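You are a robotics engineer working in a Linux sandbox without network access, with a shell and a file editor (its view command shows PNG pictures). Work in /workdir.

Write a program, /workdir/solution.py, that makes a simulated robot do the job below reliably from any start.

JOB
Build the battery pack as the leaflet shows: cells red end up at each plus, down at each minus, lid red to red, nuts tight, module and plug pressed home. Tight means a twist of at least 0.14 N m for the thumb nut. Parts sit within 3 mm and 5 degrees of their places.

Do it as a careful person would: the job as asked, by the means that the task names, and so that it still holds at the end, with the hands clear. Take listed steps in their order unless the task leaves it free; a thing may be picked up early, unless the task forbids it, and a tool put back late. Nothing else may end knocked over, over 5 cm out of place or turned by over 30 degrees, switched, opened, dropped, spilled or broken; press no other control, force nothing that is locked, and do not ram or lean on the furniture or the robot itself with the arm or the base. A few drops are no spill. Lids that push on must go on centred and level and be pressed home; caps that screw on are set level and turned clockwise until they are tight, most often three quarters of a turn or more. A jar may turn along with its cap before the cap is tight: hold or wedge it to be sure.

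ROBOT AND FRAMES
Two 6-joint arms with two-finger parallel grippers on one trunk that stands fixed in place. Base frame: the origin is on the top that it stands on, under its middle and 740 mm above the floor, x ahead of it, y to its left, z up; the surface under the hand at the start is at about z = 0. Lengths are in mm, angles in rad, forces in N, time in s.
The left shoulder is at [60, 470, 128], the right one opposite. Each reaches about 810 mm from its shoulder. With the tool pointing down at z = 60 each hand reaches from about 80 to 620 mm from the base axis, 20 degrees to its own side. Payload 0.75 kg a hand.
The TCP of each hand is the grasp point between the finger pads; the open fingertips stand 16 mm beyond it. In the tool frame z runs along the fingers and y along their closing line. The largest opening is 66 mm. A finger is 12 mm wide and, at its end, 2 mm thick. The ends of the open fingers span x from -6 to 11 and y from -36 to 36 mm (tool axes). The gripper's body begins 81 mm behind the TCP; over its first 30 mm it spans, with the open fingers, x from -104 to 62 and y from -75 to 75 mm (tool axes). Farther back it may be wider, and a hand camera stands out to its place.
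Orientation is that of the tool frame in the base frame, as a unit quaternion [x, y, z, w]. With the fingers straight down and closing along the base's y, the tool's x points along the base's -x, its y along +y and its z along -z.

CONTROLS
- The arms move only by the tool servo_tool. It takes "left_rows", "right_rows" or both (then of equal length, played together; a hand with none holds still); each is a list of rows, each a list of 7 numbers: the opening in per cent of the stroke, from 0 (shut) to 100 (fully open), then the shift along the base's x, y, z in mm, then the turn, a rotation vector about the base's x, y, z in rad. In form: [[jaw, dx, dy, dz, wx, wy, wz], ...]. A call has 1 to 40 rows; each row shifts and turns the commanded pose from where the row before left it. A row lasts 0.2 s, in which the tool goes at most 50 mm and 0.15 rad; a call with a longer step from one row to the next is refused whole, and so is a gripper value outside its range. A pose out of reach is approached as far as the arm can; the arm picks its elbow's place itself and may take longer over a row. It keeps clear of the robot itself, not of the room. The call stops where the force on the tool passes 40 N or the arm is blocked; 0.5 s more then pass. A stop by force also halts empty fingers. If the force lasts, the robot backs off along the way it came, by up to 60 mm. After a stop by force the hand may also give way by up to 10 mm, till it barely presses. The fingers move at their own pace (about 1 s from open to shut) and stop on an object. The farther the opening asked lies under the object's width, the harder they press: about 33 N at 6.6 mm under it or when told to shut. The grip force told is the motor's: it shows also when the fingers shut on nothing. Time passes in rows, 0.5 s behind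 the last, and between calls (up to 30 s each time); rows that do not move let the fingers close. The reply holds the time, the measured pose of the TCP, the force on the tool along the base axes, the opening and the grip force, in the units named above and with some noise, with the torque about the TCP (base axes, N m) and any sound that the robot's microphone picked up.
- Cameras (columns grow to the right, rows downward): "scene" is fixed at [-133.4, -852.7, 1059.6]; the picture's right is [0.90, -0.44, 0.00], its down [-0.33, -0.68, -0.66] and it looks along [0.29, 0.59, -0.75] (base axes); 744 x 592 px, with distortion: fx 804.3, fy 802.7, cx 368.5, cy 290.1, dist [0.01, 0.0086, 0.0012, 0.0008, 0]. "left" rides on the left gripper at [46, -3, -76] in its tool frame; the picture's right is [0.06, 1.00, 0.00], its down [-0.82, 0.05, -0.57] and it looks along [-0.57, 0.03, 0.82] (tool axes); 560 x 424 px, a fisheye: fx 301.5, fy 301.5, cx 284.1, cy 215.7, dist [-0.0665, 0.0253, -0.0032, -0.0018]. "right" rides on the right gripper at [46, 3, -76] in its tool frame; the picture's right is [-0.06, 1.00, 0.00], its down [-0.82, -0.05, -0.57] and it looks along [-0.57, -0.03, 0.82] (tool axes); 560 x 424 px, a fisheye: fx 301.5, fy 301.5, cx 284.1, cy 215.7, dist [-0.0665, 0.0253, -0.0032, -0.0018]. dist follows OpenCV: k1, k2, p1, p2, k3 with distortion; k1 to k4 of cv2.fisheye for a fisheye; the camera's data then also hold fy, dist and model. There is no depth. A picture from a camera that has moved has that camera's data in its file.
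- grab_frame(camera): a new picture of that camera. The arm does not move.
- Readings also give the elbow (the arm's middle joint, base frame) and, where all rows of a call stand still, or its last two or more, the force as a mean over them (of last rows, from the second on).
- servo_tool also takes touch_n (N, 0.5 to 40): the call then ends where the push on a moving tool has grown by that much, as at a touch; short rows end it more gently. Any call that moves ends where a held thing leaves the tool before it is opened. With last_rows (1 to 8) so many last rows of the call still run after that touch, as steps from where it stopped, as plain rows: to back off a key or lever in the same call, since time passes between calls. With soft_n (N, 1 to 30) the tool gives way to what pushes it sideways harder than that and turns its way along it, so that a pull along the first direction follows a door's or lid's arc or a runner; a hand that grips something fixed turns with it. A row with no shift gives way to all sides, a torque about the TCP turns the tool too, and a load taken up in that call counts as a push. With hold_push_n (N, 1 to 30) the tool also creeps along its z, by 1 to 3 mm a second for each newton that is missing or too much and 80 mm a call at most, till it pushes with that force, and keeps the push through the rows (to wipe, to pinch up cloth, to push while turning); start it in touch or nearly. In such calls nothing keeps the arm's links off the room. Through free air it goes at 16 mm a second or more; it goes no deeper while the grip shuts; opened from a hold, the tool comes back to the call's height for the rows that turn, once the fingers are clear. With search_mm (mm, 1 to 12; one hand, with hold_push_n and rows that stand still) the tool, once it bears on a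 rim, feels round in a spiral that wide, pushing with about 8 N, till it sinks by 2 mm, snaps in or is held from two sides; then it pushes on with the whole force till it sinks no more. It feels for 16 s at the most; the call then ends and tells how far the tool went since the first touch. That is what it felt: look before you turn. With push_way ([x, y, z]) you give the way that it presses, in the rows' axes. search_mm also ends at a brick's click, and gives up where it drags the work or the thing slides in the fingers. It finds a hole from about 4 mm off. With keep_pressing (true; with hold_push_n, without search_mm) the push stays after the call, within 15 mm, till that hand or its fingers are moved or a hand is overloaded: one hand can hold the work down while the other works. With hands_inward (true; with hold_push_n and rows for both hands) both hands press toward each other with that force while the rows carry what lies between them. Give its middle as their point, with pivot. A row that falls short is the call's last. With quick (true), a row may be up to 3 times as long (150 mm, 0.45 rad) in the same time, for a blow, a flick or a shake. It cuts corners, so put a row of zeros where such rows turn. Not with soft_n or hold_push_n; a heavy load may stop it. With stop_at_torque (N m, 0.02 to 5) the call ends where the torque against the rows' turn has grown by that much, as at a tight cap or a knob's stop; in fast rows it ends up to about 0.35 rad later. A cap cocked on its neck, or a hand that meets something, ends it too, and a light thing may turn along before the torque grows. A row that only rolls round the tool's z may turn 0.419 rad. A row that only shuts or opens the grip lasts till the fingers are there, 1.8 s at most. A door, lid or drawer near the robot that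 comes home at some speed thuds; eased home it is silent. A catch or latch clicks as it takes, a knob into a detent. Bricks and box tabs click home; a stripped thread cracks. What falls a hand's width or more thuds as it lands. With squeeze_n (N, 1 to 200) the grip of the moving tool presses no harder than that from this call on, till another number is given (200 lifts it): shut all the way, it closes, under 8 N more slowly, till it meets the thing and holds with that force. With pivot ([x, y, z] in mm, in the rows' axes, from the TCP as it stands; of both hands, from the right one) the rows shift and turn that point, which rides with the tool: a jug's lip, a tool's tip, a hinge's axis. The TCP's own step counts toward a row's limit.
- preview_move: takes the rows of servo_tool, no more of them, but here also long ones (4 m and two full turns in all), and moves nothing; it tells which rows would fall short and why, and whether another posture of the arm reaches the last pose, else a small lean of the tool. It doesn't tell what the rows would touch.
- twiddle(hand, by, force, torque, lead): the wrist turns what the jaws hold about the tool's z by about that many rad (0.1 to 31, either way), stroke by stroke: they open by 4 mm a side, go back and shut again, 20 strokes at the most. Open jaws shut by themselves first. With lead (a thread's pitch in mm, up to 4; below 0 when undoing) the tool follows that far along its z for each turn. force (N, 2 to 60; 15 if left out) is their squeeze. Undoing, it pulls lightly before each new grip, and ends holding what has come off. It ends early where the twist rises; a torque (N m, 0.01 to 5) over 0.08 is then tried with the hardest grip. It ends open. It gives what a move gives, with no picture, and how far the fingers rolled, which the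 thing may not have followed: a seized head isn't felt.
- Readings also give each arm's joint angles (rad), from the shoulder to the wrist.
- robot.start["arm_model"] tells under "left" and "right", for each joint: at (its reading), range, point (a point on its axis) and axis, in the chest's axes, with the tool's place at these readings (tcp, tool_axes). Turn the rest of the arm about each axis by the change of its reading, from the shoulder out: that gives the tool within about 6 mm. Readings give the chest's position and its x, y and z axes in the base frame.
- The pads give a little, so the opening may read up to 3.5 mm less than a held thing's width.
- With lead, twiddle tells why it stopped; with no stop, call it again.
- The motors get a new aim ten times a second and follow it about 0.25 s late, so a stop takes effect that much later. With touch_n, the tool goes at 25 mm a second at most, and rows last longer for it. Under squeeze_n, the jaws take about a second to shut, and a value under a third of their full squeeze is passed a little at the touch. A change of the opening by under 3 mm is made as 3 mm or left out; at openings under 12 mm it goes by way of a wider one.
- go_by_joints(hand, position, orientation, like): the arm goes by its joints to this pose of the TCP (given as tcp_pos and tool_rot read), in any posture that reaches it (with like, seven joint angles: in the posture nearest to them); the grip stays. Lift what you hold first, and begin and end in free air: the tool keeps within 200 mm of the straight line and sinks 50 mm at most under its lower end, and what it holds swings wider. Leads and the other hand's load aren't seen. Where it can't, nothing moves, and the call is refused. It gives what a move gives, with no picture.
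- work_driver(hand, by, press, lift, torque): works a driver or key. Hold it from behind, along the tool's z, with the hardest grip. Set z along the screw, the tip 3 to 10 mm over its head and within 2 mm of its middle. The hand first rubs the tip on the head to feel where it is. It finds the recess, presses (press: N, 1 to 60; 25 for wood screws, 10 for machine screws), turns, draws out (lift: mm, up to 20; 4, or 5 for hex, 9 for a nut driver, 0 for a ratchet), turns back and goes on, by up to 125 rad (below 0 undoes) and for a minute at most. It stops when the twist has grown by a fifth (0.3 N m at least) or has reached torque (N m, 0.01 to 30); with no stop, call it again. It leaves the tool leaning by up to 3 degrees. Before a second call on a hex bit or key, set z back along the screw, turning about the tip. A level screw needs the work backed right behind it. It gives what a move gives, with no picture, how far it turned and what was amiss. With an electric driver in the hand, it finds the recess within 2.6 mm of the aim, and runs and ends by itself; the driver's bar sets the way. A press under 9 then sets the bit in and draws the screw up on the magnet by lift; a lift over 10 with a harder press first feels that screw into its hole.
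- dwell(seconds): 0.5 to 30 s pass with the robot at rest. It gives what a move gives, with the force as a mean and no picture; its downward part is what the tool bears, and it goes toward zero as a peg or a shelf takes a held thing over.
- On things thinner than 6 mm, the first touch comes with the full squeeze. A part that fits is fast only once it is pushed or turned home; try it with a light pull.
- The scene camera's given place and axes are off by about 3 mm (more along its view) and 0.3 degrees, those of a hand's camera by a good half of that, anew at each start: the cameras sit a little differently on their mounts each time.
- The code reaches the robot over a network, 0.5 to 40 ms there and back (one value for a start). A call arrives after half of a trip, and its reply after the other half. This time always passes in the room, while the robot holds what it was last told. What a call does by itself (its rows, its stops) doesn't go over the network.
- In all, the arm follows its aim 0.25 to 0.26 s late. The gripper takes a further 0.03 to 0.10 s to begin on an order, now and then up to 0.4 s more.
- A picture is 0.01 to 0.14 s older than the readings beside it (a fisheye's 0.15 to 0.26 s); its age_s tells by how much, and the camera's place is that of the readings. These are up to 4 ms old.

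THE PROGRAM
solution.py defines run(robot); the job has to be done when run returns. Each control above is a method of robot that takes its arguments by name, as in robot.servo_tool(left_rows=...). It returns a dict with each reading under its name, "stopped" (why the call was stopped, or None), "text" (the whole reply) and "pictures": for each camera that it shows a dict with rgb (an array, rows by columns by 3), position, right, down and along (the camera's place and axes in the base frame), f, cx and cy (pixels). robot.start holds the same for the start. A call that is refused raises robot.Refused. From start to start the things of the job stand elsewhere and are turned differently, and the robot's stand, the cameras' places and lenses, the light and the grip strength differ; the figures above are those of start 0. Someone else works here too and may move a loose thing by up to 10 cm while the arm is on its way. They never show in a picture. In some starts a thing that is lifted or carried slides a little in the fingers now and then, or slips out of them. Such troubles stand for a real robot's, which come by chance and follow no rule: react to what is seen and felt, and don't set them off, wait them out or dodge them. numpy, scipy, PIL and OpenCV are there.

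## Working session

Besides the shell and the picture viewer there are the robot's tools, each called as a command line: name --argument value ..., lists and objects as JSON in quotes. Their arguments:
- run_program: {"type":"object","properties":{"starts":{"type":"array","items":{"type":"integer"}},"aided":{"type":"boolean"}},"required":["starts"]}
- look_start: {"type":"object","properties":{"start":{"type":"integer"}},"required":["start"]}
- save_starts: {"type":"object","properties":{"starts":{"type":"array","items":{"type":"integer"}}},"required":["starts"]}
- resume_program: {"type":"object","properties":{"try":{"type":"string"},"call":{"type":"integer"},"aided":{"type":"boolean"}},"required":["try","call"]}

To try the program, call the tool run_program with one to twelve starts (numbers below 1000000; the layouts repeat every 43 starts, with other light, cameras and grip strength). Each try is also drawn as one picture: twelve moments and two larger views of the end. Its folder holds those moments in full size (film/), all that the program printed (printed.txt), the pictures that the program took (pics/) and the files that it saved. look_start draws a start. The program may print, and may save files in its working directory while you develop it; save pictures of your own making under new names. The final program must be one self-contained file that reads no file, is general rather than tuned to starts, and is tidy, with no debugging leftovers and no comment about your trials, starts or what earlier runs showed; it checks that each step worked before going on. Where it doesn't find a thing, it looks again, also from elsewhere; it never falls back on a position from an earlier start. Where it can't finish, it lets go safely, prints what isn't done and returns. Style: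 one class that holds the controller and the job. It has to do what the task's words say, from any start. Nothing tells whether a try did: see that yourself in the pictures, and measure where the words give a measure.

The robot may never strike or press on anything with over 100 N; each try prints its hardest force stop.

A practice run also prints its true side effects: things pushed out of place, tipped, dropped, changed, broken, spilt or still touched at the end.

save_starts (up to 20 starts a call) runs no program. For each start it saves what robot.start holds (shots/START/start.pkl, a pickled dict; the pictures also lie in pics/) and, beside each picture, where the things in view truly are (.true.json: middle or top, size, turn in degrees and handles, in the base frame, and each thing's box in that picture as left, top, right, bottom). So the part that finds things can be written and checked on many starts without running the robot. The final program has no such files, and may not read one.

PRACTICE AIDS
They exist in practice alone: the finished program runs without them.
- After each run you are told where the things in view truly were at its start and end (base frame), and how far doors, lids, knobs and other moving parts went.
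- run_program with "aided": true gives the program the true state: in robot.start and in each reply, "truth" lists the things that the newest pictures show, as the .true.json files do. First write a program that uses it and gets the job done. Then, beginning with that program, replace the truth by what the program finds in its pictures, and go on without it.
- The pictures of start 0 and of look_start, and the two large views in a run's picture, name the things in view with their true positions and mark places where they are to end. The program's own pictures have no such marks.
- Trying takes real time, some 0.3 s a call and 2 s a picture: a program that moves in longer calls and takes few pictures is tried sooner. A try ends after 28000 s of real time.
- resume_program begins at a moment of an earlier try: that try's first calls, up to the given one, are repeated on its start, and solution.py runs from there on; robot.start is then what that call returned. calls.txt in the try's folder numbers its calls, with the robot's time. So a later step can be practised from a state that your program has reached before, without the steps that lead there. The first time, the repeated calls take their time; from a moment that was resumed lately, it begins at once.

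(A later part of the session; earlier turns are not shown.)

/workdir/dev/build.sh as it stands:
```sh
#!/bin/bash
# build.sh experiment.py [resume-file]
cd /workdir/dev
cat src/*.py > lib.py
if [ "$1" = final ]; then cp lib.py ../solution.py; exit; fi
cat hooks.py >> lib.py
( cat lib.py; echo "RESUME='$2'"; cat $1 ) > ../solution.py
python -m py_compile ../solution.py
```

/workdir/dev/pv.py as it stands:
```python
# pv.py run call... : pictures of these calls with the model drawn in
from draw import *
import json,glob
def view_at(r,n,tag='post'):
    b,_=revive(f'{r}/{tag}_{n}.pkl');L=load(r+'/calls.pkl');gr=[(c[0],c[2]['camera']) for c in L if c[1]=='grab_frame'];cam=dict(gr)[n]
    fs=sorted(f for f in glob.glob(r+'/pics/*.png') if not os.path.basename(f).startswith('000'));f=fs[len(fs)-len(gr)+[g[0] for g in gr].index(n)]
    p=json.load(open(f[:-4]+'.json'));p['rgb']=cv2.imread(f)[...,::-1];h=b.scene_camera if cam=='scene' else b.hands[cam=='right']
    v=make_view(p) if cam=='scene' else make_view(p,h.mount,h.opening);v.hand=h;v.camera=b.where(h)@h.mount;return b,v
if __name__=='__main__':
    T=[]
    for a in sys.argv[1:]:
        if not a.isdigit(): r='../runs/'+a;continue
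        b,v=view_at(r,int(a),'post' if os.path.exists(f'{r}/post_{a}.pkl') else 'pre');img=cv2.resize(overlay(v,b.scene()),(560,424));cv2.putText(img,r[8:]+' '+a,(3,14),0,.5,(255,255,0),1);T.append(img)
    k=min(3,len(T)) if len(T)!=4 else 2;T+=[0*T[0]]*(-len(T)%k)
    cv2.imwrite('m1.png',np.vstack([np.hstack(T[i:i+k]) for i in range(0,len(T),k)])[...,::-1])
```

```bash
cd /workdir/dev; grep -n "def start_afresh" -A32 src/65_find.py; grep -n "attempt > 0\|cell.dropped" src/65_find.py; grep -n "def cramp" -A10 src/60_plan.py; grep -n "16 \* Z" -A1 src/45_grasps.py; grep -n "given" src/50_state.py; grep -n "setbacks" src/*.py; cat y3.py; tail -12 ../solution.py
```

```text
164:    def start_afresh(self):
165-        """Where setbacks pile up, something may be misjudged: all places and the arms' errors are found anew."""
166-        self.withdraw()
167-        for part in self.known():
168-            if part.parent is None and part.local is not None:
169-                self.lose(part)
170-        self.forget_errors()
171-        self.setbacks = 0
172-        self.discover(self.overview())
173-        self.calibrate()
174-
175-    def calibrate(self):
176-        """Lets each arm look at the nearest large part; not at the spacer, which looks alike from hole to hole."""
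177-        for hand in self.hands:
178-            large = [part for part in self.known() if part in (self.cradle, self.stand, self.lid) and not part.parent]
179-            for part in sorted(large, key=lambda part: length(self.where(part)[:3, 3] - hand.shoulder - 200 * X)):
180-                view = self.view_of(self.outline(part), [hand])
181-                if view and self.spot(view, part):
182-                    self.refine(view)
183-                    self.discover(view)
184-                    part.rough = False
185-                    break
186-
187-    def find_leaflet(self, overview):
188-        overview.camera = self.where(self.scene_camera)
189-        score, place = detect_leaflet(overview, colour_maps(overview, TRUNK), self.random)
190-        if score > 0.6:
191-            self.fixtures = [*TRUNK, (LEAFLET, on_table(place) @ LEAFLET_LEAN)]
192-
193-    def inspect(self, part):
194-        """Finds a part anew, in a near picture that shows all of it; a dropped nut is looked at from its side."""
195-        aslant = part.dropped and part.kind == "nut" and self.view_of(self.outline(part), None, (-0.5, -0.7), (70, 90))
196-        view, moved = aslant or self.view_of(self.outline(part)), False
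89:        missing.sort(key=lambda cell: cell.dropped)
139:                    part.dropped |= attempt > 0
116:    def cramp(self, hand, part, tools, balls):
117-        """The cost of the lack of room at these poses; the gripper's body needs more of it than the fingers do."""
118-        centres, body = balls[:, :3] @ tools[:, :3, :3].transpose(0, 2, 1) + tools[:, None, :3, 3], balls[:, 2] < -90
119-        gap, above = np.zeros((2, len(tools))), (centres[..., 2] - balls[:, 3] - 6 * body).min(1) > 0.5
120-        gap[:, above] = [self.clearance(None, centres[above][:, own], balls[own, 3], [part]) for own in (~body, body)]
121-        foot = (gaps(ARM_FOOT, centres[:, body] - hand.shoulder * (X + Y)) - balls[body, 3] - 6).min(1)
122-        least = np.minimum(gap[0], gap[1] - 6)
123-        cost = np.where(least > 0.5, 1 / least.clip(0.5), 10 - least) + 14 * (1 - foot / 39).clip(0) ** 2
124-        return np.where(gap.min(0) > 0.5, cost, np.inf)
125-
126-    def resting_seats(self, part):
58:    + for_relay([make_grasp(16 * Z, turn(lean * Z) @ Y, closing, 32, 13.5, 2)
59-                 for closing in (Z, -Z) for lean in (0, *both_ways(0.3, 0.6))]))
16:# The seconds after which the job is given up.
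37:    joints, given = solve_joints(pose(-SHOULDERS[name]) @ tool), inverse(tool) @ camera_pose(picture)
38:    view = make_view(picture, given, opening)
39:    return Record(name=name, shoulder=SHOULDERS[name], slot=slot, error=np.zeros(18), given_mount=given,
40:                  mount=measure_mount(view, given, opening), sight=Record(lens=view.lens, free=view.free),
84:                                   given=camera_pose(robot.start["pictures"]["scene"]))
96:        self.scene_camera.local = self.scene_camera.given
192:            self.set_joints(hand, solve_joints(pose(-hand.shoulder) @ camera_pose(picture) @ inverse(hand.given_mount)))
src/50_state.py:89:        self.snaps, self.setbacks, self.clock = 0, 0, 0.0
src/65_find.py:165:        """Where setbacks pile up, something may be misjudged: all places and the arms' errors are found anew."""
src/65_find.py:171:        self.setbacks = 0
src/70_skills.py:296:        if self.setbacks > 3:
src/70_skills.py:311:            self.setbacks = 0
src/70_skills.py:372:                self.setbacks += 1
src/70_skills.py:373:        raise Impasse("too many setbacks in a row")
def experiment(b):
    r=np.random.default_rng(int(b.robot.start['pictures']['scene']['rgb'].sum()))
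    at={int(r.integers(8,14)),int(r.integers(1,8))};old=b.advance
    def adv():
        if len(b.undone()) in at: at.discard(len(b.undone()));b.setbacks=4;b.say('FORCED afresh',b.undone()[0].name)
        return old()
    b.advance=adv
    b.build()
    except Exception:
        tap.say(traceback.format_exc());print(traceback.format_exc()[-70:])
    pickle.dump(tap.log,open('calls.pkl','wb'));print(len(SB),'setbacks; real %.0f s'%(time.time()-tap.t0))
RESUME=''
def experiment(b):
    r=np.random.default_rng(int(b.robot.start['pictures']['scene']['rgb'].sum()))
    at={int(r.integers(8,14)),int(r.integers(1,8))};old=b.advance
    def adv():
        if len(b.undone()) in at: at.discard(len(b.undone()));b.setbacks=4;b.say('FORCED afresh',b.undone()[0].name)
        return old()
    b.advance=adv
    b.build()
```

```bash
cd /workdir/dev; ./build.sh final; cp ../solution.py final_v2.txt; wc ../solution.py; awk 'length>120' ../solution.py; python -m pyflakes ../solution.py 2>&1 | head; grep -n "open(\|pickle\|truth\|print(" ../solution.py; sed -n 1,165p ../solution.py
```

```text
  2030  12968 107666 ../solution.py
python3.13: No module named pyflakes
2004:                print("Setback:", setback)
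2020:            print("Can't go on:", repr(trouble))
2024:            print("Not done: clear the hands")
2026:            print("Not done:", step.name)
"""Builds the battery pack with two soft arms and their hand cameras.

The parts are found by colour and then followed by their edges. One Kalman filter holds the places of all parts and
the errors of both arms, so every picture also calibrates the arm that took it. Lengths are in mm, angles in rad.
"""
from contextlib import suppress
from functools import reduce
from types import SimpleNamespace

import cv2
import numpy as np
from scipy.linalg import block_diag
from scipy.spatial.transform import Rotation

X, Y, Z = np.eye(3)


class Record(SimpleNamespace):
    """Named fields; two records are the same only if they are one."""
    __eq__, __ne__, __hash__ = object.__eq__, object.__ne__, object.__hash__


# ---------------------------------------------------------------- poses and lenses

def turn(vector):
    return cv2.Rodrigues(np.asarray(vector, float))[0]


def pose(position=(0, 0, 0), axes=np.eye(3)):
    result = np.eye(4)
    result[:3, :3], result[:3, 3] = axes, position
    return result


def spin(axis, angle):
    return pose(axes=turn(axis * angle))


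def inverse(t):
    return pose(-t[:3, :3].T @ t[:3, 3], t[:3, :3].T)


def apply(t, points):
    return np.asarray(points, float) @ t[:3, :3].T + t[:3, 3]


def raised(t, height):
    result = t.copy()
    result[..., 2, 3] += height
    return result


def twist(v):
    return pose(v[:3], turn(v[3:]))


def untwist(t):
    return np.r_[t[:3, 3], Rotation.from_matrix(t[:3, :3]).as_rotvec()]


def adjoint(t):
    """Carries a small shift and turn from a frame into that frame's parent."""
    axes = t[:3, :3]
    return np.block([[axes, np.cross(t[:3, 3], axes.T).T], [np.zeros((3, 3)), axes]])


def length(v):
    return np.linalg.norm(v, axis=-1)


def unit(v):
    return v / np.maximum(length(v), 1e-12)[..., None]


def lens_of(picture):
    """Every lens is taken as a fisheye; for an ordinary one, the series of the tangent gives the coefficients."""
    k = picture.get("dist", [0] * 5)
    if len(k) != 4:
        k = (1 / 3 + k[0], 2 / 15 + k[0] + k[1], 17 / 315, 62 / 2835)
    return Record(f=np.array([picture["f"], picture.get("fy", picture["f"])]),
                  centre=np.array([picture["cx"], picture["cy"]]), k=np.asarray(k, float))


def camera_pose(picture):
    axes = np.column_stack([picture[name] for name in ("right", "down", "along")])
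    return pose(picture["position"], Rotation.from_matrix(axes).as_matrix())


def fisheye_gain(lens, angle):
    s = np.minimum(angle * angle, 1.96)
    return 1 + s * (lens.k[0] + s * (lens.k[1] + s * (lens.k[2] + s * lens.k[3])))


def project(lens, points):
    """Pixels of points given in the camera's frame."""
    radius = np.maximum(np.hypot(points[..., 0], points[..., 1]), 1e-9)
    angle = np.arctan2(radius, points[..., 2])
    return points[..., :2] * (angle * fisheye_gain(lens, angle) / radius)[..., None] * lens.f + lens.centre


def rays(lens, pixels):
    """Unit rays through pixels, in the camera's frame."""
    flat = (np.asarray(pixels, float) - lens.centre) / lens.f
    angle = radius = np.maximum(length(flat), 1e-9)
    for _ in range(5):
        angle = radius / fisheye_gain(lens, angle)
    return np.concatenate([flat * (np.sin(angle) / radius)[..., None], np.cos(angle)[..., None]], -1)


# ---------------------------------------------------------------- the parts

TABLE, STEEL, BLACK, RED, WHITE, YELLOW, GREEN, TEAL, BRASS, ORANGE, BLUE, GREY, DARK, PIT, ANY = range(15)
SOCKETS = (np.arange(6) - 2.5) * 22.15
STUDS = (-79.1, 79.1)
STAND_HOLES = [(x, y) for x in (-38, 0, 38) for y in (-20, 20)]
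PLATE_TOP, BLOCK_TOP, STAND_TOP, POST_TOP, STUD_TOP = 5.1, 23.1, 20, 62.7, 91
CELL_HALF, SPACER_HEIGHT, LID_HEIGHT, HEADER_TOP = 32.5, 12, 10.3, 19
MODULE_X, PLUG_X, CELL_IN_CRADLE, CELL_IN_STAND = -22, 36, 43, 37.7


def box(colour, x, y, z):
    return [0, colour, *[(a + b) / 2 for a, b in (x, y, z)], *[abs(b - a) / 2 for a, b in (x, y, z)]]


def disc(colour, x, y, radius, z):
    return [1, colour, x, y, (z[0] + z[1]) / 2, radius, radius, abs(z[1] - z[0]) / 2]


def span(width, middle=0.0):
    return middle - width / 2, middle + width / 2


def paint(z, layer=1):
    return z + 0.02 * (layer - 1), z + 0.02 * layer


def make_shape(solids, step=1.25):
    """A part made of boxes and upright cylinders, with points along all its edges."""
    def along(half):
        count = max(1, int(2 * half / step))
        return (2 * np.arange(count) + 1) / count - 1

    solids, rows = np.array(solids, float), []
    for i, (is_round, colour, *_, hx, hy, hz) in enumerate(solids):
        levels, heights = (1,) if hz < 0.1 else (1, -1), along(hz) if hz > 1 else ()
        if is_round:
            rows += [(i, 0, np.cos(a), np.sin(a), z, -np.sin(a), np.cos(a), 0)
                     for z in levels for a in np.pi * along(np.pi * hx)]
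            rows += [(i, side, 0, 0, z, 0, 0, 1) for side in (1, -1) for z in heights]
        elif colour != ANY:
            for side in (1, -1):
                rows += [(i, 0, t, side, z, 1, 0, 0) for z in levels for t in along(hx)]
                rows += [(i, 0, side, t, z, 0, 1, 0) for z in levels for t in along(hy)]
                rows += [(i, 0, side, y, t, 0, 0, 1) for y in (1, -1) for t in heights]
    rows, centre, half = np.reshape(rows, (-1, 8)), solids[:, 2:5], solids[:, 5:8]
    low, high = (centre - half).min(0), (centre + half).max(0)
    return Record(round=solids[:, 0] > 0, colour=solids[:, 1].astype(int), centre=centre, half=half, step=step,
                  own=rows[:, 0].astype(int), side=rows[:, 1], at=rows[:, 2:5], tangent=rows[:, 5:8],
                  low=low, high=high, middle=(low + high) / 2, radius=length(high - low) / 2)


def cradle_solids():
    solids = [box(STEEL, span(196), span(72), (0, PLATE_TOP)),
              box(BLACK, span(137.3), span(30.4), (PLATE_TOP, BLOCK_TOP)),
              box(RED, span(9.5, -93.35), span(60.8), paint(PLATE_TOP))]
```

run_program --starts '[190,191,192,193,194,195,196,197,198,199,200,201]'

```text
start 190: the program ran to its end; ended at 1180 s after 579 calls; force stops 0; side effects: none; picture: runs/064_start190/film.png
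truly, at the start (base frame, mm): cell cradle middle [198.0, 76.0, 45.0], turned 134.0 degrees; teal cell middle [154.0, 286.0, 38.0], turned -85.0 degrees; teal cell middle [111.0, 321.0, 38.0], turned -35.0 degrees; teal cell middle [117.0, 245.0, 38.0], turned 15.0 degrees; teal cell middle [114.0, 283.0, 38.0], turned 65.0 degrees; teal cell middle [237.0, 301.0, 9.0], turned -138.0 degrees; teal cell middle [157.0, 248.0, 38.0], turned 165.0 degrees; yellow cell spacer middle [146.0, -144.0, 6.0], turned -117.0 degrees; contact lid middle [266.0, -138.0, 10.0], turned -89.0 degrees; thumb nut middle [326.0, -45.0, 8.0], turned -143.0 degrees; thumb nut middle [327.0, -155.0, 8.0], turned -19.0 degrees; blue protection module middle [257.0, 476.0, 9.0], turned 120.0 degrees; orange link plug middle [264.0, -282.0, 6.0], turned -105.0 degrees; battery pack leaflet middle [511.0, 70.0, 133.0], turned -86.0 degrees; cell stand middle [134.0, 284.0, 10.0], turned -85.0 degrees
truly, at the end (base frame, mm): cell cradle middle [196.0, 75.0, 45.0], turned 135.0 degrees; teal cell middle [204.0, 67.0, 42.0], turned 180.0 degrees; teal cell middle [157.0, 115.0, 42.0], turned -11.0 degrees; teal cell middle [235.0, 36.0, 42.0], turned 99.0 degrees; teal cell middle [188.0, 83.0, 42.0], turned 103.0 degrees; teal cell middle [172.0, 99.0, 42.0], turned 134.0 degrees; teal cell middle [220.0, 52.0, 42.0], turned -170.0 degrees; yellow cell spacer middle [196.0, 75.0, 69.0], turned 134.0 degrees; contact lid middle [196.0, 76.0, 84.0], turned 135.0 degrees; thumb nut middle [140.0, 131.0, 93.0], turned 0.0 degrees; thumb nut middle [252.0, 19.0, 93.0], turned -52.0 degrees; blue protection module middle [212.0, 60.0, 95.0], turned 135.0 degrees; orange link plug middle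 [171.0, 101.0, 102.0], turned 136.0 degrees; cell stand middle [134.0, 285.0, 10.0], turned -86.0 degrees

start 191: the program ran to its end; ended at 1326 s after 652 calls; force stops 0; side effects: none; picture: runs/064_start191/film.png
truly, at the start (base frame, mm): cell cradle middle [169.0, 44.0, 45.0], turned 171.0 degrees; teal cell middle [178.0, 288.0, 38.0], turned -65.0 degrees; teal cell middle [126.0, 306.0, 38.0], turned -15.0 degrees; teal cell middle [158.0, 237.0, 38.0], turned 35.0 degrees; teal cell middle [142.0, 271.0, 38.0], turned 85.0 degrees; teal cell middle [322.0, 373.0, 9.0], turned 10.0 degrees; teal cell middle [194.0, 254.0, 38.0], turned -175.0 degrees; yellow cell spacer middle [149.0, -102.0, 6.0], turned 173.0 degrees; contact lid middle [315.0, -146.0, 10.0], turned -87.0 degrees; thumb nut middle [321.0, 20.0, 8.0], turned 111.0 degrees; thumb nut middle [366.0, -38.0, 8.0], turned -106.0 degrees; blue protection module middle [207.0, 425.0, 9.0], turned 42.0 degrees; orange link plug middle [297.0, -270.0, 6.0], turned -158.0 degrees; battery pack leaflet middle [539.0, -4.0, 133.0], turned -93.0 degrees; cell stand middle [160.0, 280.0, 10.0], turned -65.0 degrees
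truly, at the end (base frame, mm): cell cradle middle [169.0, 39.0, 45.0], turned 167.0 degrees; yellow cell spacer middle [169.0, 40.0, 69.0], turned 167.0 degrees; contact lid middle [169.0, 40.0, 84.0], turned 168.0 degrees; thumb nut middle [91.0, 57.0, 93.0], turned 131.0 degrees; thumb nut middle [246.0, 22.0, 93.0], turned -147.0 degrees; blue protection module middle [190.0, 35.0, 95.0], turned 168.0 degrees; orange link plug middle [133.0, 47.0, 102.0], turned -12.0 degrees; cell stand middle [161.0, 280.0, 10.0], turned -65.0 degrees
Setback: the right arm was stopped: stopped in row 36 (right hand): the held thing left the tool; the commanded pose is now the measured one

start 192: the program ran to its end; ended at 1378 s after 708 calls; force stops 0; side effects: none; picture: runs/064_start192/film.png
truly, at the start (base frame, mm): cell cradle middle [335.0, -77.0, 45.0], turned -95.0 degrees; teal cell middle [181.0, 151.0, 38.0], turned -54.0 degrees; teal cell middle [126.0, 158.0, 38.0], turned -4.0 degrees; teal cell middle [171.0, 97.0, 38.0], turned 46.0 degrees; teal cell middle [149.0, 128.0, 38.0], turned 96.0 degrees; teal cell middle [318.0, 165.0, 9.0], turned 0.0 degrees; teal cell middle [203.0, 121.0, 38.0], turned -164.0 degrees; yellow cell spacer middle [105.0, -166.0, 6.0], turned 32.0 degrees; contact lid middle [261.0, -382.0, 10.0], turned 118.0 degrees; thumb nut middle [259.0, -133.0, 8.0], turned 117.0 degrees; thumb nut middle [399.0, -322.0, 8.0], turned 116.0 degrees; blue protection module middle [236.0, 301.0, 9.0], turned -79.0 degrees; orange link plug middle [379.0, -391.0, 6.0], turned -121.0 degrees; battery pack leaflet middle [536.0, -10.0, 133.0], turned -82.0 degrees; cell stand middle [165.0, 140.0, 10.0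], turned -54.0 degrees
truly, at the end (base frame, mm): cell cradle middle [336.0, -78.0, 45.0], turned -94.0 degrees; teal cell middle [337.0, -67.0, 42.0], turned -50.0 degrees; teal cell middle [338.0, -45.0, 42.0], turned -35.0 degrees; teal cell middle [340.0, -23.0, 42.0], turned 51.0 degrees; teal cell middle [335.0, -89.0, 42.0], turned 55.0 degrees; teal cell middle [333.0, -111.0, 42.0], turned -125.0 degrees; teal cell middle [332.0, -133.0, 42.0], turned -160.0 degrees; yellow cell spacer middle [336.0, -78.0, 69.0], turned 85.0 degrees; contact lid middle [335.0, -79.0, 84.0], turned -94.0 degrees; thumb nut middle [330.0, -157.0, 93.0], turned -60.0 degrees; thumb nut middle [342.0, 1.0, 93.0], turned -106.0 degrees; blue protection module middle [337.0, -56.0, 96.0], turned -94.0 degrees; orange link plug middle [333.0, -114.0, 102.0], turned 85.0 degrees; cell stand middle [164.0, 138.0, 10.0], turned -55.0 degrees
Setback: the cell doesn't go into its place

start 193: the program ran to its end; ended at 2015 s after 649 calls; force stops 0; side effects: none; picture: runs/064_start193/film.png
truly, at the start (base frame, mm): cell cradle middle [299.0, 63.0, 45.0], turned 159.0 degrees; teal cell middle [207.0, 226.0, 38.0], turned -113.0 degrees; teal cell middle [185.0, 276.0, 38.0], turned -63.0 degrees; teal cell middle [155.0, 207.0, 38.0], turned -13.0 degrees; teal cell middle [170.0, 242.0, 38.0], turned 37.0 degrees; teal cell middle [310.0, 260.0, 9.0], turned -53.0 degrees; teal cell middle [192.0, 191.0, 38.0], turned 137.0 degrees; yellow cell spacer middle [95.0, 7.0, 6.0], turned -101.0 degrees; contact lid middle [185.0, -131.0, 10.0], turned -87.0 degrees; thumb nut middle [271.0, -171.0, 8.0], turned 92.0 degrees; thumb nut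 middle [369.0, -113.0, 8.0], turned -42.0 degrees; blue protection module middle [290.0, 374.0, 9.0], turned -18.0 degrees; orange link plug middle [440.0, -201.0, 6.0], turned -79.0 degrees; battery pack leaflet middle [537.0, 96.0, 133.0], turned -95.0 degrees; cell stand middle [188.0, 234.0, 10.0], turned -113.0 degrees
truly, at the end (base frame, mm): 
Setback: the spacer is not where it was
Setback: the spacer is not where it was
Setback: the spacer is not where it was
Setback: the spacer is not where it was
Setback: the spacer is not where it was
Setback: the spacer is not where it was
Setback: the spacer is not where it was
Setback: the spacer is not where it was
Setback: the spacer is not where it was
Can't go on: Impasse('the work makes no headway')
Not done: put on the spacer
Not done: put on the lid
Not done: set on thumb nut 1
Not done: tighten thumb nut 1
Not done: set on thumb nut 2
Not done: tighten thumb nut 2
Not done: press in the module
Not done: press in the plug

start 194: the program ran to its end; ended at 1214 s after 640 calls; force stops 0; side effects: none; picture: runs/064_start194/film.png
truly, at the start (base frame, mm): cell cradle middle [164.0, 37.0, 45.0], turned -18.0 degrees; teal cell middle [272.0, 302.0, 38.0], turned -96.0 degrees; teal cell middle [236.0, 344.0, 38.0], turned -46.0 degrees; teal cell middle [228.0, 268.0, 38.0], turned 4.0 degrees; teal cell middle [232.0, 306.0, 38.0], turned 54.0 degrees; teal cell middle [276.0, 339.0, 38.0], turned 104.0 degrees; teal cell middle [268.0, 264.0, 38.0], turned 154.0 degrees; yellow cell spacer middle [83.0, -119.0, 6.0], turned -164.0 degrees; contact lid middle [280.0, -175.0, 10.0], turned -92.0 degrees; thumb nut middle [339.0, -107.0, 8.0], turned -144.0 degrees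; thumb nut middle [381.0, -37.0, 8.0], turned 57.0 degrees; blue protection module middle [364.0, 445.0, 9.0], turned -85.0 degrees; orange link plug middle [394.0, -229.0, 6.0], turned 53.0 degrees; cell stand middle [252.0, 304.0, 10.0], turned -96.0 degrees; battery pack leaflet middle [534.0, 124.0, 133.0], turned -83.0 degrees
truly, at the end (base frame, mm): cell cradle middle [164.0, 38.0, 45.0], turned -18.0 degrees; teal cell middle [154.0, 41.0, 42.0], turned -168.0 degrees; teal cell middle [196.0, 28.0, 42.0], turned 127.0 degrees; teal cell middle [175.0, 34.0, 42.0], turned 132.0 degrees; teal cell middle [112.0, 55.0, 42.0], turned 47.0 degrees; teal cell middle [133.0, 48.0, 42.0], turned -173.0 degrees; yellow cell spacer middle [164.0, 38.0, 69.0], turned -18.0 degrees; contact lid middle [164.0, 38.0, 84.0], turned -18.0 degrees; thumb nut middle [89.0, 63.0, 93.0], turned -154.0 degrees; thumb nut middle [240.0, 14.0, 93.0], turned 28.0 degrees; blue protection module middle [143.0, 45.0, 95.0], turned -18.0 degrees; orange link plug middle [198.0, 27.0, 102.0], turned 162.0 degrees; cell stand middle [252.0, 304.0, 10.0], turned -96.0 degrees; battery pack leaflet middle [534.0, 124.0, 133.0], turned -83.0 degrees

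start 195: the program ran to its end; ended at 1625 s after 810 calls; force stops 0; side effects: none; picture: runs/064_start195/film.png
truly, at the start (base frame, mm): cell cradle middle [247.0, 23.0, 45.0], turned 90.0 degrees; teal cell middle [280.0, 215.0, 38.0], turned -90.0 degrees; teal cell middle [240.0, 253.0, 38.0], turned -40.0 degrees; teal cell middle [94.0, 28.0, 9.0], turned -172.0 degrees; teal cell middle [240.0, 215.0, 38.0], turned 60.0 degrees; teal cell middle [350.0, 284.0, 9.0], turned -127.0 degrees; teal cell middle [280.0, 177.0, 38.0], turned 160.0 degrees; yellow cell spacer middle [154.0, -180.0, 6.0], turned -110.0 degrees; contact lid middle [328.0, -202.0, 10.0], turned -92.0 degrees; thumb nut middle [370.0, -46.0, 8.0], turned -43.0 degrees; thumb nut middle [384.0, -198.0, 8.0], turned -43.0 degrees; blue protection module middle [124.0, 256.0, 9.0], turned 168.0 degrees; orange link plug middle [425.0, -298.0, 6.0], turned 71.0 degrees; cell stand middle [260.0, 215.0, 10.0], turned -90.0 degrees; battery pack leaflet middle [523.0, 108.0, 133.0], turned -93.0 degrees
truly, at the end (base frame, mm): cell cradle middle [253.0, 19.0, 45.0], turned 87.0 degrees; teal cell middle [250.0, -35.0, 42.0], turned 131.0 degrees; teal cell middle [256.0, 74.0, 42.0], turned -88.0 degrees; teal cell middle [255.0, 52.0, 42.0], turned 157.0 degrees; teal cell middle [253.0, 30.0, 42.0], turned 57.0 degrees; teal cell middle [252.0, 9.0, 42.0], turned 42.0 degrees; teal cell middle [251.0, -13.0, 42.0], turned 113.0 degrees; yellow cell spacer middle [252.0, 19.0, 69.0], turned -93.0 degrees; contact lid middle [253.0, 19.0, 84.0], turned 87.0 degrees; thumb nut middle [257.0, 98.0, 93.0], turned -57.0 degrees; thumb nut middle [249.0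, -59.0, 93.0], turned -25.0 degrees; blue protection module middle [252.0, -2.0, 95.0], turned 87.0 degrees; orange link plug middle [255.0, 55.0, 102.0], turned -92.0 degrees; cell stand middle [260.0, 215.0, 10.0], turned -90.0 degrees; battery pack leaflet middle [523.0, 108.0, 133.0], turned -93.0 degrees
Setback: the spacer is not where it was
Setback: the plug sits askew in the fingers
Setback: the plug sits askew in the fingers
Setback: the plug sits askew in the fingers
Setback: no room to lay the plug down

start 196: the program ran to its end; ended at 1351 s after 679 calls; force stops 0; side effects: none; picture: runs/064_start196/film.png
truly, at the start (base frame, mm): cell cradle middle [289.0, -16.0, 45.0], turned -85.0 degrees; teal cell middle [347.0, 150.0, 9.0], turned 174.0 degrees; teal cell middle [234.0, 260.0, 38.0], turned -49.0 degrees; teal cell middle [222.0, 185.0, 38.0], turned 1.0 degrees; teal cell middle [228.0, 223.0, 38.0], turned 51.0 degrees; teal cell middle [325.0, 266.0, 9.0], turned 27.0 degrees; teal cell middle [261.0, 179.0, 38.0], turned 151.0 degrees; yellow cell spacer middle [138.0, -36.0, 6.0], turned -90.0 degrees; contact lid middle [267.0, -269.0, 10.0], turned -116.0 degrees; thumb nut middle [397.0, -179.0, 8.0], turned -127.0 degrees; thumb nut middle [353.0, -188.0, 8.0], turned -101.0 degrees; blue protection module middle [194.0, 389.0, 9.0], turned 37.0 degrees; orange link plug middle [362.0, -294.0, 6.0], turned 176.0 degrees; battery pack leaflet middle [516.0, 106.0, 133.0], turned -81.0 degrees; cell stand middle [248.0, 220.0, 10.0], turned -99.0 degrees
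truly, at the end (base frame, mm): cell cradle middle [289.0, -16.0, 45.0], turned -86.0 degrees; teal cell middle [288.0, -5.0, 42.0], turned -156.0 degrees; teal cell middle [293.0, -71.0, 42.0], turned -80.0 degrees; teal cell middle [284.0, 39.0, 42.0], turned 60.0 degrees; teal cell middle [290.0, -28.0, 42.0], turned 65.0 degrees; teal cell middle [291.0, -49.0, 42.0], turned 172.0 degrees; teal cell middle [286.0, 16.0, 42.0], turned 119.0 degrees; yellow cell spacer middle [289.0, -16.0, 69.0], turned -86.0 degrees; contact lid middle [289.0, -17.0, 84.0], turned -86.0 degrees; thumb nut middle [295.0, -95.0, 93.0], turned 168.0 degrees; thumb nut middle [283.0, 62.0, 93.0], turned -78.0 degrees; blue protection module middle [287.0, 5.0, 95.0], turned -86.0 degrees; orange link plug middle [291.0, -53.0, 102.0], turned 95.0 degrees; cell stand middle [249.0, 219.0, 10.0], turned -100.0 degrees; battery pack leaflet middle [516.0, 106.0, 133.0], turned -81.0 degrees

start 197: the program ran to its end; ended at 1184 s after 589 calls; force stops 0; side effects: none; picture: runs/064_start197/film.png
truly, at the start (base frame, mm): cell cradle middle [256.0, 32.0, 45.0], turned -107.0 degrees; teal cell middle [191.0, 212.0, 38.0], turned -97.0 degrees; teal cell middle [155.0, 255.0, 38.0], turned -47.0 degrees; teal cell middle [147.0, 179.0, 38.0], turned 3.0 degrees; teal cell middle [151.0, 217.0, 38.0], turned 53.0 degrees; teal cell middle [360.0, 323.0, 9.0], turned 67.0 degrees; teal cell middle [186.0, 175.0, 38.0], turned 153.0 degrees; yellow cell spacer middle [141.0, -41.0, 6.0], turned -95.0 degrees; contact lid middle [242.0, -209.0, 10.0], turned -96.0 degrees; thumb nut middle [379.0, 16.0, 8.0], turned 91.0 degrees; thumb nut middle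 [335.0, -138.0, 8.0], turned -81.0 degrees; blue protection module middle [375.0, 389.0, 9.0], turned 83.0 degrees; orange link plug middle [341.0, -206.0, 6.0], turned -87.0 degrees; battery pack leaflet middle [519.0, 40.0, 133.0], turned -91.0 degrees; cell stand middle [171.0, 215.0, 10.0], turned -97.0 degrees
truly, at the end (base frame, mm): cell cradle middle [258.0, 31.0, 45.0], turned -109.0 degrees; teal cell middle [261.0, 41.0, 42.0], turned 131.0 degrees; teal cell middle [240.0, -21.0, 42.0], turned -88.0 degrees; teal cell middle [275.0, 82.0, 42.0], turned 36.0 degrees; teal cell middle [254.0, 20.0, 42.0], turned 41.0 degrees; teal cell middle [247.0, -1.0, 42.0], turned 162.0 degrees; teal cell middle [268.0, 62.0, 42.0], turned 111.0 degrees; yellow cell spacer middle [257.0, 31.0, 69.0], turned -109.0 degrees; contact lid middle [257.0, 31.0, 84.0], turned -109.0 degrees; thumb nut middle [283.0, 106.0, 93.0], turned 52.0 degrees; thumb nut middle [232.0, -44.0, 93.0], turned -104.0 degrees; blue protection module middle [264.0, 52.0, 95.0], turned -109.0 degrees; orange link plug middle [245.0, -4.0, 102.0], turned 72.0 degrees; cell stand middle [171.0, 215.0, 10.0], turned -97.0 degrees

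start 198: the program ran to its end; ended at 1572 s after 752 calls; force stops 0; side effects: none; picture: runs/064_start198/film.png
truly, at the start (base frame, mm): cell cradle middle [262.0, 80.0, 45.0], turned 179.0 degrees; teal cell middle [321.0, 200.0, 38.0], turned -102.0 degrees; teal cell middle [290.0, 245.0, 38.0], turned -52.0 degrees; teal cell middle [274.0, 171.0, 38.0], turned -2.0 degrees; teal cell middle [282.0, 208.0, 38.0], turned 48.0 degrees; teal cell middle [397.0, 306.0, 9.0], turned 180.0 degrees; teal cell middle [313.0, 162.0, 38.0], turned 148.0 degrees; yellow cell spacer middle [90.0, -101.0, 6.0], turned -102.0 degrees; contact lid middle [239.0, -195.0, 10.0], turned -94.0 degrees; thumb nut middle [300.0, -16.0, 8.0], turned 17.0 degrees; thumb nut middle [315.0, -200.0, 8.0], turned 90.0 degrees; blue protection module middle [307.0, 316.0, 9.0], turned -78.0 degrees; orange link plug middle [425.0, -236.0, 6.0], turned 93.0 degrees; cell stand middle [301.0, 204.0, 10.0], turned -102.0 degrees; battery pack leaflet middle [528.0, 24.0, 133.0], turned -90.0 degrees
truly, at the end (base frame, mm): cell cradle middle [262.0, 83.0, 45.0], turned 178.0 degrees; teal cell middle [317.0, 82.0, 42.0], turned -137.0 degrees; teal cell middle [207.0, 85.0, 42.0], turned -12.0 degrees; teal cell middle [273.0, 83.0, 42.0], turned 144.0 degrees; teal cell middle [251.0, 84.0, 42.0], turned 148.0 degrees; teal cell middle [229.0, 84.0, 42.0], turned -169.0 degrees; teal cell middle [295.0, 82.0, 42.0], turned -172.0 degrees; yellow cell spacer middle [262.0, 83.0, 69.0], turned 178.0 degrees; contact lid middle [262.0, 83.0, 84.0], turned 178.0 degrees; thumb nut middle [183.0, 85.0, 93.0], turned 107.0 degrees; thumb nut middle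 [341.0, 80.0, 93.0], turned 91.0 degrees; blue protection module middle [284.0, 83.0, 95.0], turned 178.0 degrees; orange link plug middle [226.0, 84.0, 102.0], turned -1.0 degrees; cell stand middle [301.0, 204.0, 10.0], turned -102.0 degrees
Setback: the left arm was stopped: stopped in row 10 (left hand): the held thing left the tool; the commanded pose is now the measured one

start 199: the program ran to its end; ended at 1506 s after 751 calls; force stops 0; side effects: none; picture: runs/064_start199/film.png
truly, at the start (base frame, mm): cell cradle middle [288.0, -29.0, 45.0], turned 180.0 degrees; teal cell middle [174.0, 117.0, 38.0], turned -100.0 degrees; teal cell middle [141.0, 162.0, 38.0], turned -50.0 degrees; teal cell middle [128.0, 87.0, 38.0], turned 0.0 degrees; teal cell middle [134.0, 124.0, 38.0], turned 50.0 degrees; teal cell middle [374.0, 146.0, 9.0], turned 87.0 degrees; teal cell middle [167.0, 80.0, 38.0], turned 150.0 degrees; yellow cell spacer middle [100.0, -179.0, 6.0], turned -112.0 degrees; contact lid middle [268.0, -353.0, 10.0], turned -68.0 degrees; thumb nut middle [374.0, -199.0, 8.0], turned 56.0 degrees; thumb nut middle [529.0, -290.0, 8.0], turned 10.0 degrees; blue protection module middle [266.0, 221.0, 9.0], turned 28.0 degrees; orange link plug middle [466.0, -436.0, 6.0], turned -136.0 degrees; cell stand middle [154.0, 121.0, 10.0], turned -100.0 degrees; battery pack leaflet middle [528.0, -38.0, 133.0], turned -98.0 degrees
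truly, at the end (base frame, mm): cell cradle middle [288.0, -28.0, 45.0], turned 178.0 degrees; teal cell middle [343.0, -30.0, 42.0], turned 43.0 degrees; teal cell middle [233.0, -27.0, 42.0], turned 18.0 degrees; teal cell middle [299.0, -28.0, 42.0], turned 143.0 degrees; teal cell middle [277.0, -28.0, 42.0], turned 148.0 degrees; teal cell middle [255.0, -27.0, 42.0], turned 165.0 degrees; teal cell middle [321.0, -29.0, 42.0], turned -171.0 degrees; yellow cell spacer middle [288.0, -28.0, 69.0], turned 178.0 degrees; contact lid middle [288.0, -27.0, 84.0], turned 178.0 degrees; thumb nut middle [367.0, -31.0, 93.0], turned -94.0 degrees; thumb nut middle [209.0, -26.0, 93.0], turned 139.0 degrees; blue protection module middle [310.0, -28.0, 95.0], turned 178.0 degrees; orange link plug middle [252.0, -26.0, 102.0], turned 178.0 degrees; cell stand middle [153.0, 121.0, 10.0], turned -100.0 degrees
Setback: the right arm was stopped: stopped in row 10 (right hand): the held thing left the tool; the commanded pose is now the measured one
Setback: the lid is not where it was

start 200: the program ran to its end; ended at 1409 s after 689 calls; force stops 0; side effects: none; picture: runs/064_start200/film.png
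truly, at the start (base frame, mm): cell cradle middle [267.0, 36.0, 45.0], turned 102.0 degrees; teal cell middle [225.0, 226.0, 38.0], turned -88.0 degrees; teal cell middle [184.0, 262.0, 38.0], turned -38.0 degrees; teal cell middle [186.0, 186.0, 38.0], turned 12.0 degrees; teal cell middle [185.0, 224.0, 38.0], turned 62.0 degrees; teal cell middle [348.0, 247.0, 9.0], turned 65.0 degrees; teal cell middle [226.0, 188.0, 38.0], turned 162.0 degrees; yellow cell spacer middle [108.0, -153.0, 6.0], turned -99.0 degrees; contact lid middle [243.0, -182.0, 10.0], turned -57.0 degrees; thumb nut middle [420.0, -82.0, 8.0], turned -11.0 degrees; thumb nut middle [342.0, -193.0, 8.0], turned 152.0 degrees; blue protection module middle [205.0, 406.0, 9.0], turned -119.0 degrees; orange link plug middle [460.0, -278.0, 6.0], turned 172.0 degrees; cell stand middle [205.0, 225.0, 10.0], turned -88.0 degrees; battery pack leaflet middle [559.0, 2.0, 133.0], turned -90.0 degrees
truly, at the end (base frame, mm): cell cradle middle [267.0, 36.0, 45.0], turned 102.0 degrees; teal cell middle [270.0, 25.0, 42.0], turned 147.0 degrees; teal cell middle [256.0, 90.0, 42.0], turned -67.0 degrees; teal cell middle [279.0, -18.0, 42.0], turned 67.0 degrees; teal cell middle [265.0, 46.0, 42.0], turned 69.0 degrees; teal cell middle [260.0, 69.0, 42.0], turned 24.0 degrees; teal cell middle [274.0, 4.0, 42.0], turned 142.0 degrees; yellow cell spacer middle [267.0, 36.0, 69.0], turned -79.0 degrees; contact lid middle [267.0, 37.0, 84.0], turned 102.0 degrees; thumb nut middle [251.0, 113.0, 93.0], turned -157.0 degrees; thumb nut middle [283.0, -41.0, 93.0], turned 116.0 degrees; blue protection module middle [272.0, 15.0, 95.0], turned 102.0 degrees; orange link plug middle [260.0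, 72.0, 102.0], turned 103.0 degrees; cell stand middle [205.0, 225.0, 10.0], turned -88.0 degrees
Setback: the spacer is not where it was

start 201: the program ran to its end; ended at 1310 s after 652 calls; force stops 0; side effects: none; picture: runs/064_start201/film.png
truly, at the start (base frame, mm): cell cradle middle [184.0, 6.0, 45.0], turned -115.0 degrees; teal cell middle [273.0, 207.0, 9.0], turned -153.0 degrees; teal cell middle [134.0, 234.0, 38.0], turned -38.0 degrees; teal cell middle [137.0, 158.0, 38.0], turned 12.0 degrees; teal cell middle [136.0, 196.0, 38.0], turned 62.0 degrees; teal cell middle [297.0, 308.0, 9.0], turned 153.0 degrees; teal cell middle [177.0, 159.0, 38.0], turned 162.0 degrees; yellow cell spacer middle [-41.0, -189.0, 6.0], turned 45.0 degrees; contact lid middle [194.0, -231.0, 10.0], turned -84.0 degrees; thumb nut middle [328.0, -130.0, 8.0], turned -127.0 degrees; thumb nut middle [288.0, -240.0, 8.0], turned -77.0 degrees; blue protection module middle [155.0, 296.0, 9.0], turned -97.0 degrees; orange link plug middle [350.0, -254.0, 6.0], turned 142.0 degrees; battery pack leaflet middle [492.0, 26.0, 133.0], turned -94.0 degrees; cell stand middle [156.0, 196.0, 10.0], turned -88.0 degrees
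truly, at the end (base frame, mm): cell cradle middle [182.0, 4.0, 45.0], turned -115.0 degrees; teal cell middle [169.0, -26.0, 42.0], turned -36.0 degrees; teal cell middle [159.0, -46.0, 42.0], turned -82.0 degrees; teal cell middle [205.0, 53.0, 42.0], turned 30.0 degrees; teal cell middle [178.0, -7.0, 42.0], turned 35.0 degrees; teal cell middle [187.0, 14.0, 42.0], turned -126.0 degrees; teal cell middle [196.0, 33.0, 42.0], turned 120.0 degrees; yellow cell spacer middle [182.0, 4.0, 69.0], turned 65.0 degrees; contact lid middle [182.0, 4.0, 84.0], turned -115.0 degrees; thumb nut middle [149.0, -68.0, 93.0], turned -163.0 degrees; thumb nut middle [215.0, 76.0, 93.0], turned -115.0 degrees; blue protection module middle [191.0, 24.0, 95.0], turned -115.0 degrees; orange link plug middle [167.0, -29.0, 102.0], turned -115.0 degrees; cell stand middle [156.0, 196.0, 10.0], turned -88.0 degrees
```

```bash
cd /workdir/dev; ls ../runs/064_start193/pics | wc -l; wc -l ../runs/064_start193/calls.txt; ./build.sh y1.py; cat y1.py; cat pv.py | head -3; cat draw.py
```

```text
462
649 ../runs/064_start193/calls.txt
def experiment(b):
    if RESUME: b.take_stock=lambda:None
    b.build()
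# pv.py run call... : pictures of these calls with the model drawn in
from draw import *
import json,glob
from lib import *
def overlay(v,scene,img=None,color=(255,0,255),scale=1):
    img=cv2.resize(v.rgb.clip(0,255).astype(np.uint8),None,fx=scale,fy=scale,interpolation=cv2.INTER_CUBIC) if img is None else img
    for i,(sh,T) in enumerate(scene):
        if len(sh.own) and (sh.colour!=ANY).any():
            e=visible_edges(v,scene,i)
            for p in e.pixel: cv2.circle(img,tuple(((p+.5)*scale-.5).round().astype(int).tolist()),0,color,-1)
    return img
```

View /workdir/runs/064_start193/film.png

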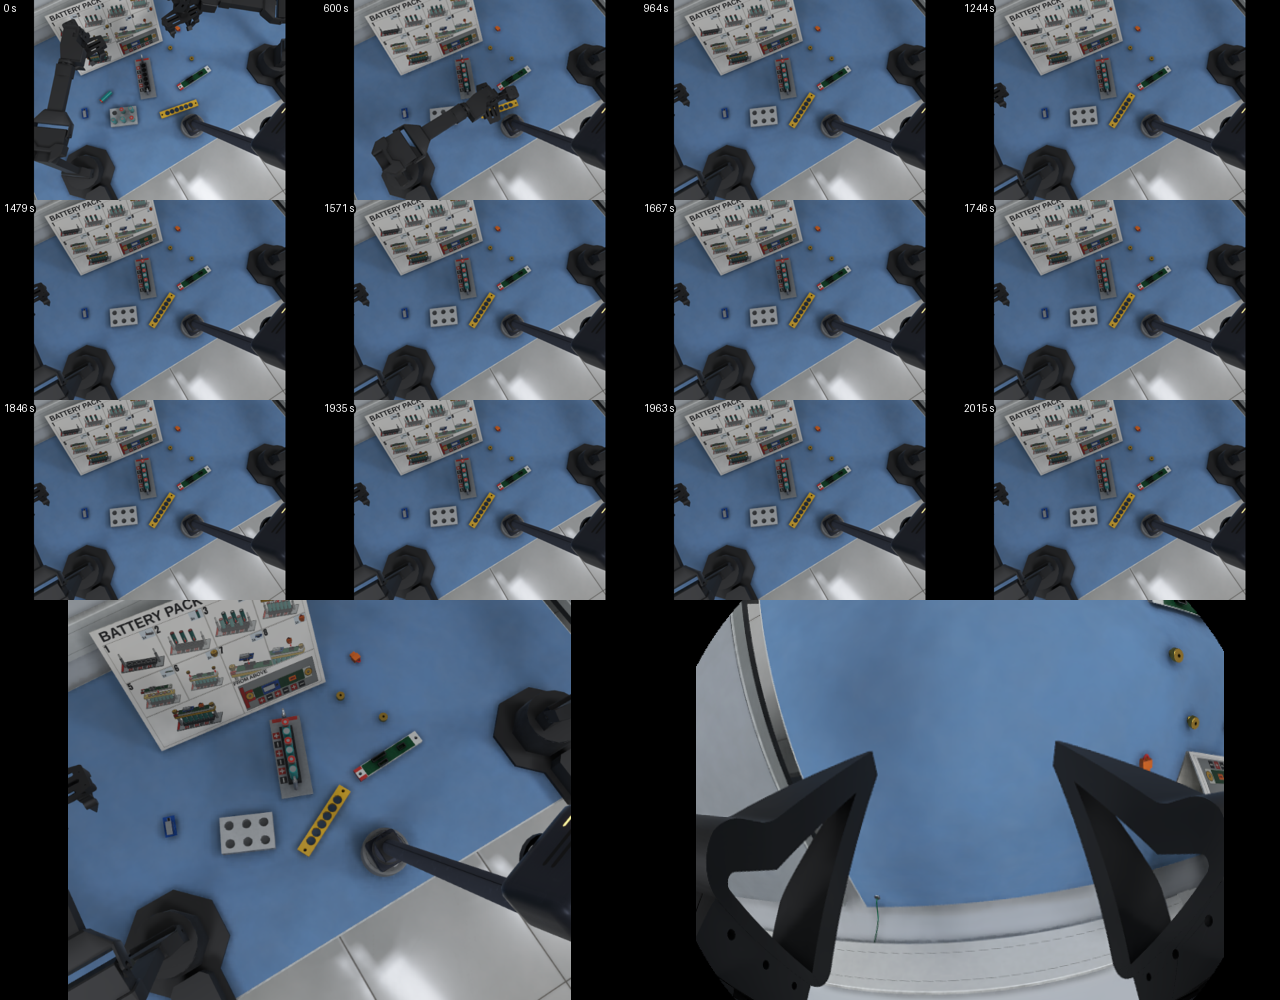

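run_program --starts '[193,195]'

```text
start 193: the program ran to its end; ended at 2161 s after 948 calls; force stops 0; side effects: none; picture: runs/065_start193/film.png
truly, at the start (base frame, mm): cell cradle middle [299.0, 63.0, 45.0], turned 159.0 degrees; teal cell middle [207.0, 226.0, 38.0], turned -113.0 degrees; teal cell middle [185.0, 276.0, 38.0], turned -63.0 degrees; teal cell middle [155.0, 207.0, 38.0], turned -13.0 degrees; teal cell middle [170.0, 242.0, 38.0], turned 37.0 degrees; teal cell middle [310.0, 260.0, 9.0], turned -53.0 degrees; teal cell middle [192.0, 191.0, 38.0], turned 137.0 degrees; yellow cell spacer middle [95.0, 7.0, 6.0], turned -101.0 degrees; contact lid middle [185.0, -131.0, 10.0], turned -87.0 degrees; thumb nut middle [271.0, -171.0, 8.0], turned 92.0 degrees; thumb nut middle [369.0, -113.0, 8.0], turned -42.0 degrees; blue protection module middle [290.0, 374.0, 9.0], turned -18.0 degrees; orange link plug middle [440.0, -201.0, 6.0], turned -79.0 degrees; battery pack leaflet middle [537.0, 96.0, 133.0], turned -95.0 degrees; cell stand middle [188.0, 234.0, 10.0], turned -113.0 degrees
truly, at the end (base frame, mm): cell cradle middle [300.0, 67.0, 45.0], turned 161.0 degrees; teal cell middle [311.0, 64.0, 42.0], turned -153.0 degrees; teal cell middle [353.0, 49.0, 42.0], turned 127.0 degrees; teal cell middle [290.0, 71.0, 42.0], turned 130.0 degrees; teal cell middle [332.0, 56.0, 42.0], turned -174.0 degrees; yellow cell spacer middle [301.0, 68.0, 69.0], turned 161.0 degrees; contact lid middle [301.0, 68.0, 84.0], turned 161.0 degrees; thumb nut middle [375.0, 41.0, 93.0], turned 110.0 degrees; thumb nut middle [226.0, 93.0, 93.0], turned -56.0 degrees; blue protection module middle [321.0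, 61.0, 95.0], turned 161.0 degrees; orange link plug middle [266.0, 79.0, 102.0], turned 161.0 degrees; cell stand middle [188.0, 234.0, 10.0], turned -113.0 degrees
8 setbacks; real 1123 s

start 195: the program ran to its end; ended at 1401 s after 696 calls; force stops 0; side effects: none; picture: runs/065_start195/film.png
truly, at the start (base frame, mm): cell cradle middle [247.0, 23.0, 45.0], turned 90.0 degrees; teal cell middle [280.0, 215.0, 38.0], turned -90.0 degrees; teal cell middle [240.0, 253.0, 38.0], turned -40.0 degrees; teal cell middle [94.0, 28.0, 9.0], turned -172.0 degrees; teal cell middle [240.0, 215.0, 38.0], turned 60.0 degrees; teal cell middle [350.0, 284.0, 9.0], turned -127.0 degrees; teal cell middle [280.0, 177.0, 38.0], turned 160.0 degrees; yellow cell spacer middle [154.0, -180.0, 6.0], turned -110.0 degrees; contact lid middle [328.0, -202.0, 10.0], turned -92.0 degrees; thumb nut middle [370.0, -46.0, 8.0], turned -43.0 degrees; thumb nut middle [384.0, -198.0, 8.0], turned -43.0 degrees; blue protection module middle [124.0, 256.0, 9.0], turned 168.0 degrees; orange link plug middle [425.0, -298.0, 6.0], turned 71.0 degrees; cell stand middle [260.0, 215.0, 10.0], turned -90.0 degrees; battery pack leaflet middle [523.0, 108.0, 133.0], turned -93.0 degrees
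truly, at the end (base frame, mm): cell cradle middle [249.0, 21.0, 45.0], turned 89.0 degrees; teal cell middle [248.0, -34.0, 42.0], turned 134.0 degrees; teal cell middle [250.0, 76.0, 42.0], turned -86.0 degrees; teal cell middle [250.0, 54.0, 42.0], turned 163.0 degrees; teal cell middle [249.0, 32.0, 42.0], turned 58.0 degrees; teal cell middle [249.0, 10.0, 42.0], turned 34.0 degrees; teal cell middle [248.0, -12.0, 42.0], turned 114.0 degrees; yellow cell spacer middle [249.0, 21.0, 69.0], turned -92.0 degrees; contact lid middle [250.0, 22.0, 84.0], turned 89.0 degrees; thumb nut middle [251.0, 100.0, 93.0], turned -96.0 degrees; thumb nut middle [247.0, -58.0, 93.0], turned -106.0 degrees; blue protection module middle [249.0, 0.0, 95.0], turned 88.0 degrees; orange link plug middle [250.0, 57.0, 102.0], turned 87.0 degrees; cell stand middle [260.0, 214.0, 10.0], turned -90.0 degrees; battery pack leaflet middle [523.0, 108.0, 133.0], turned -93.0 degrees
1 setbacks; real 762 s
```

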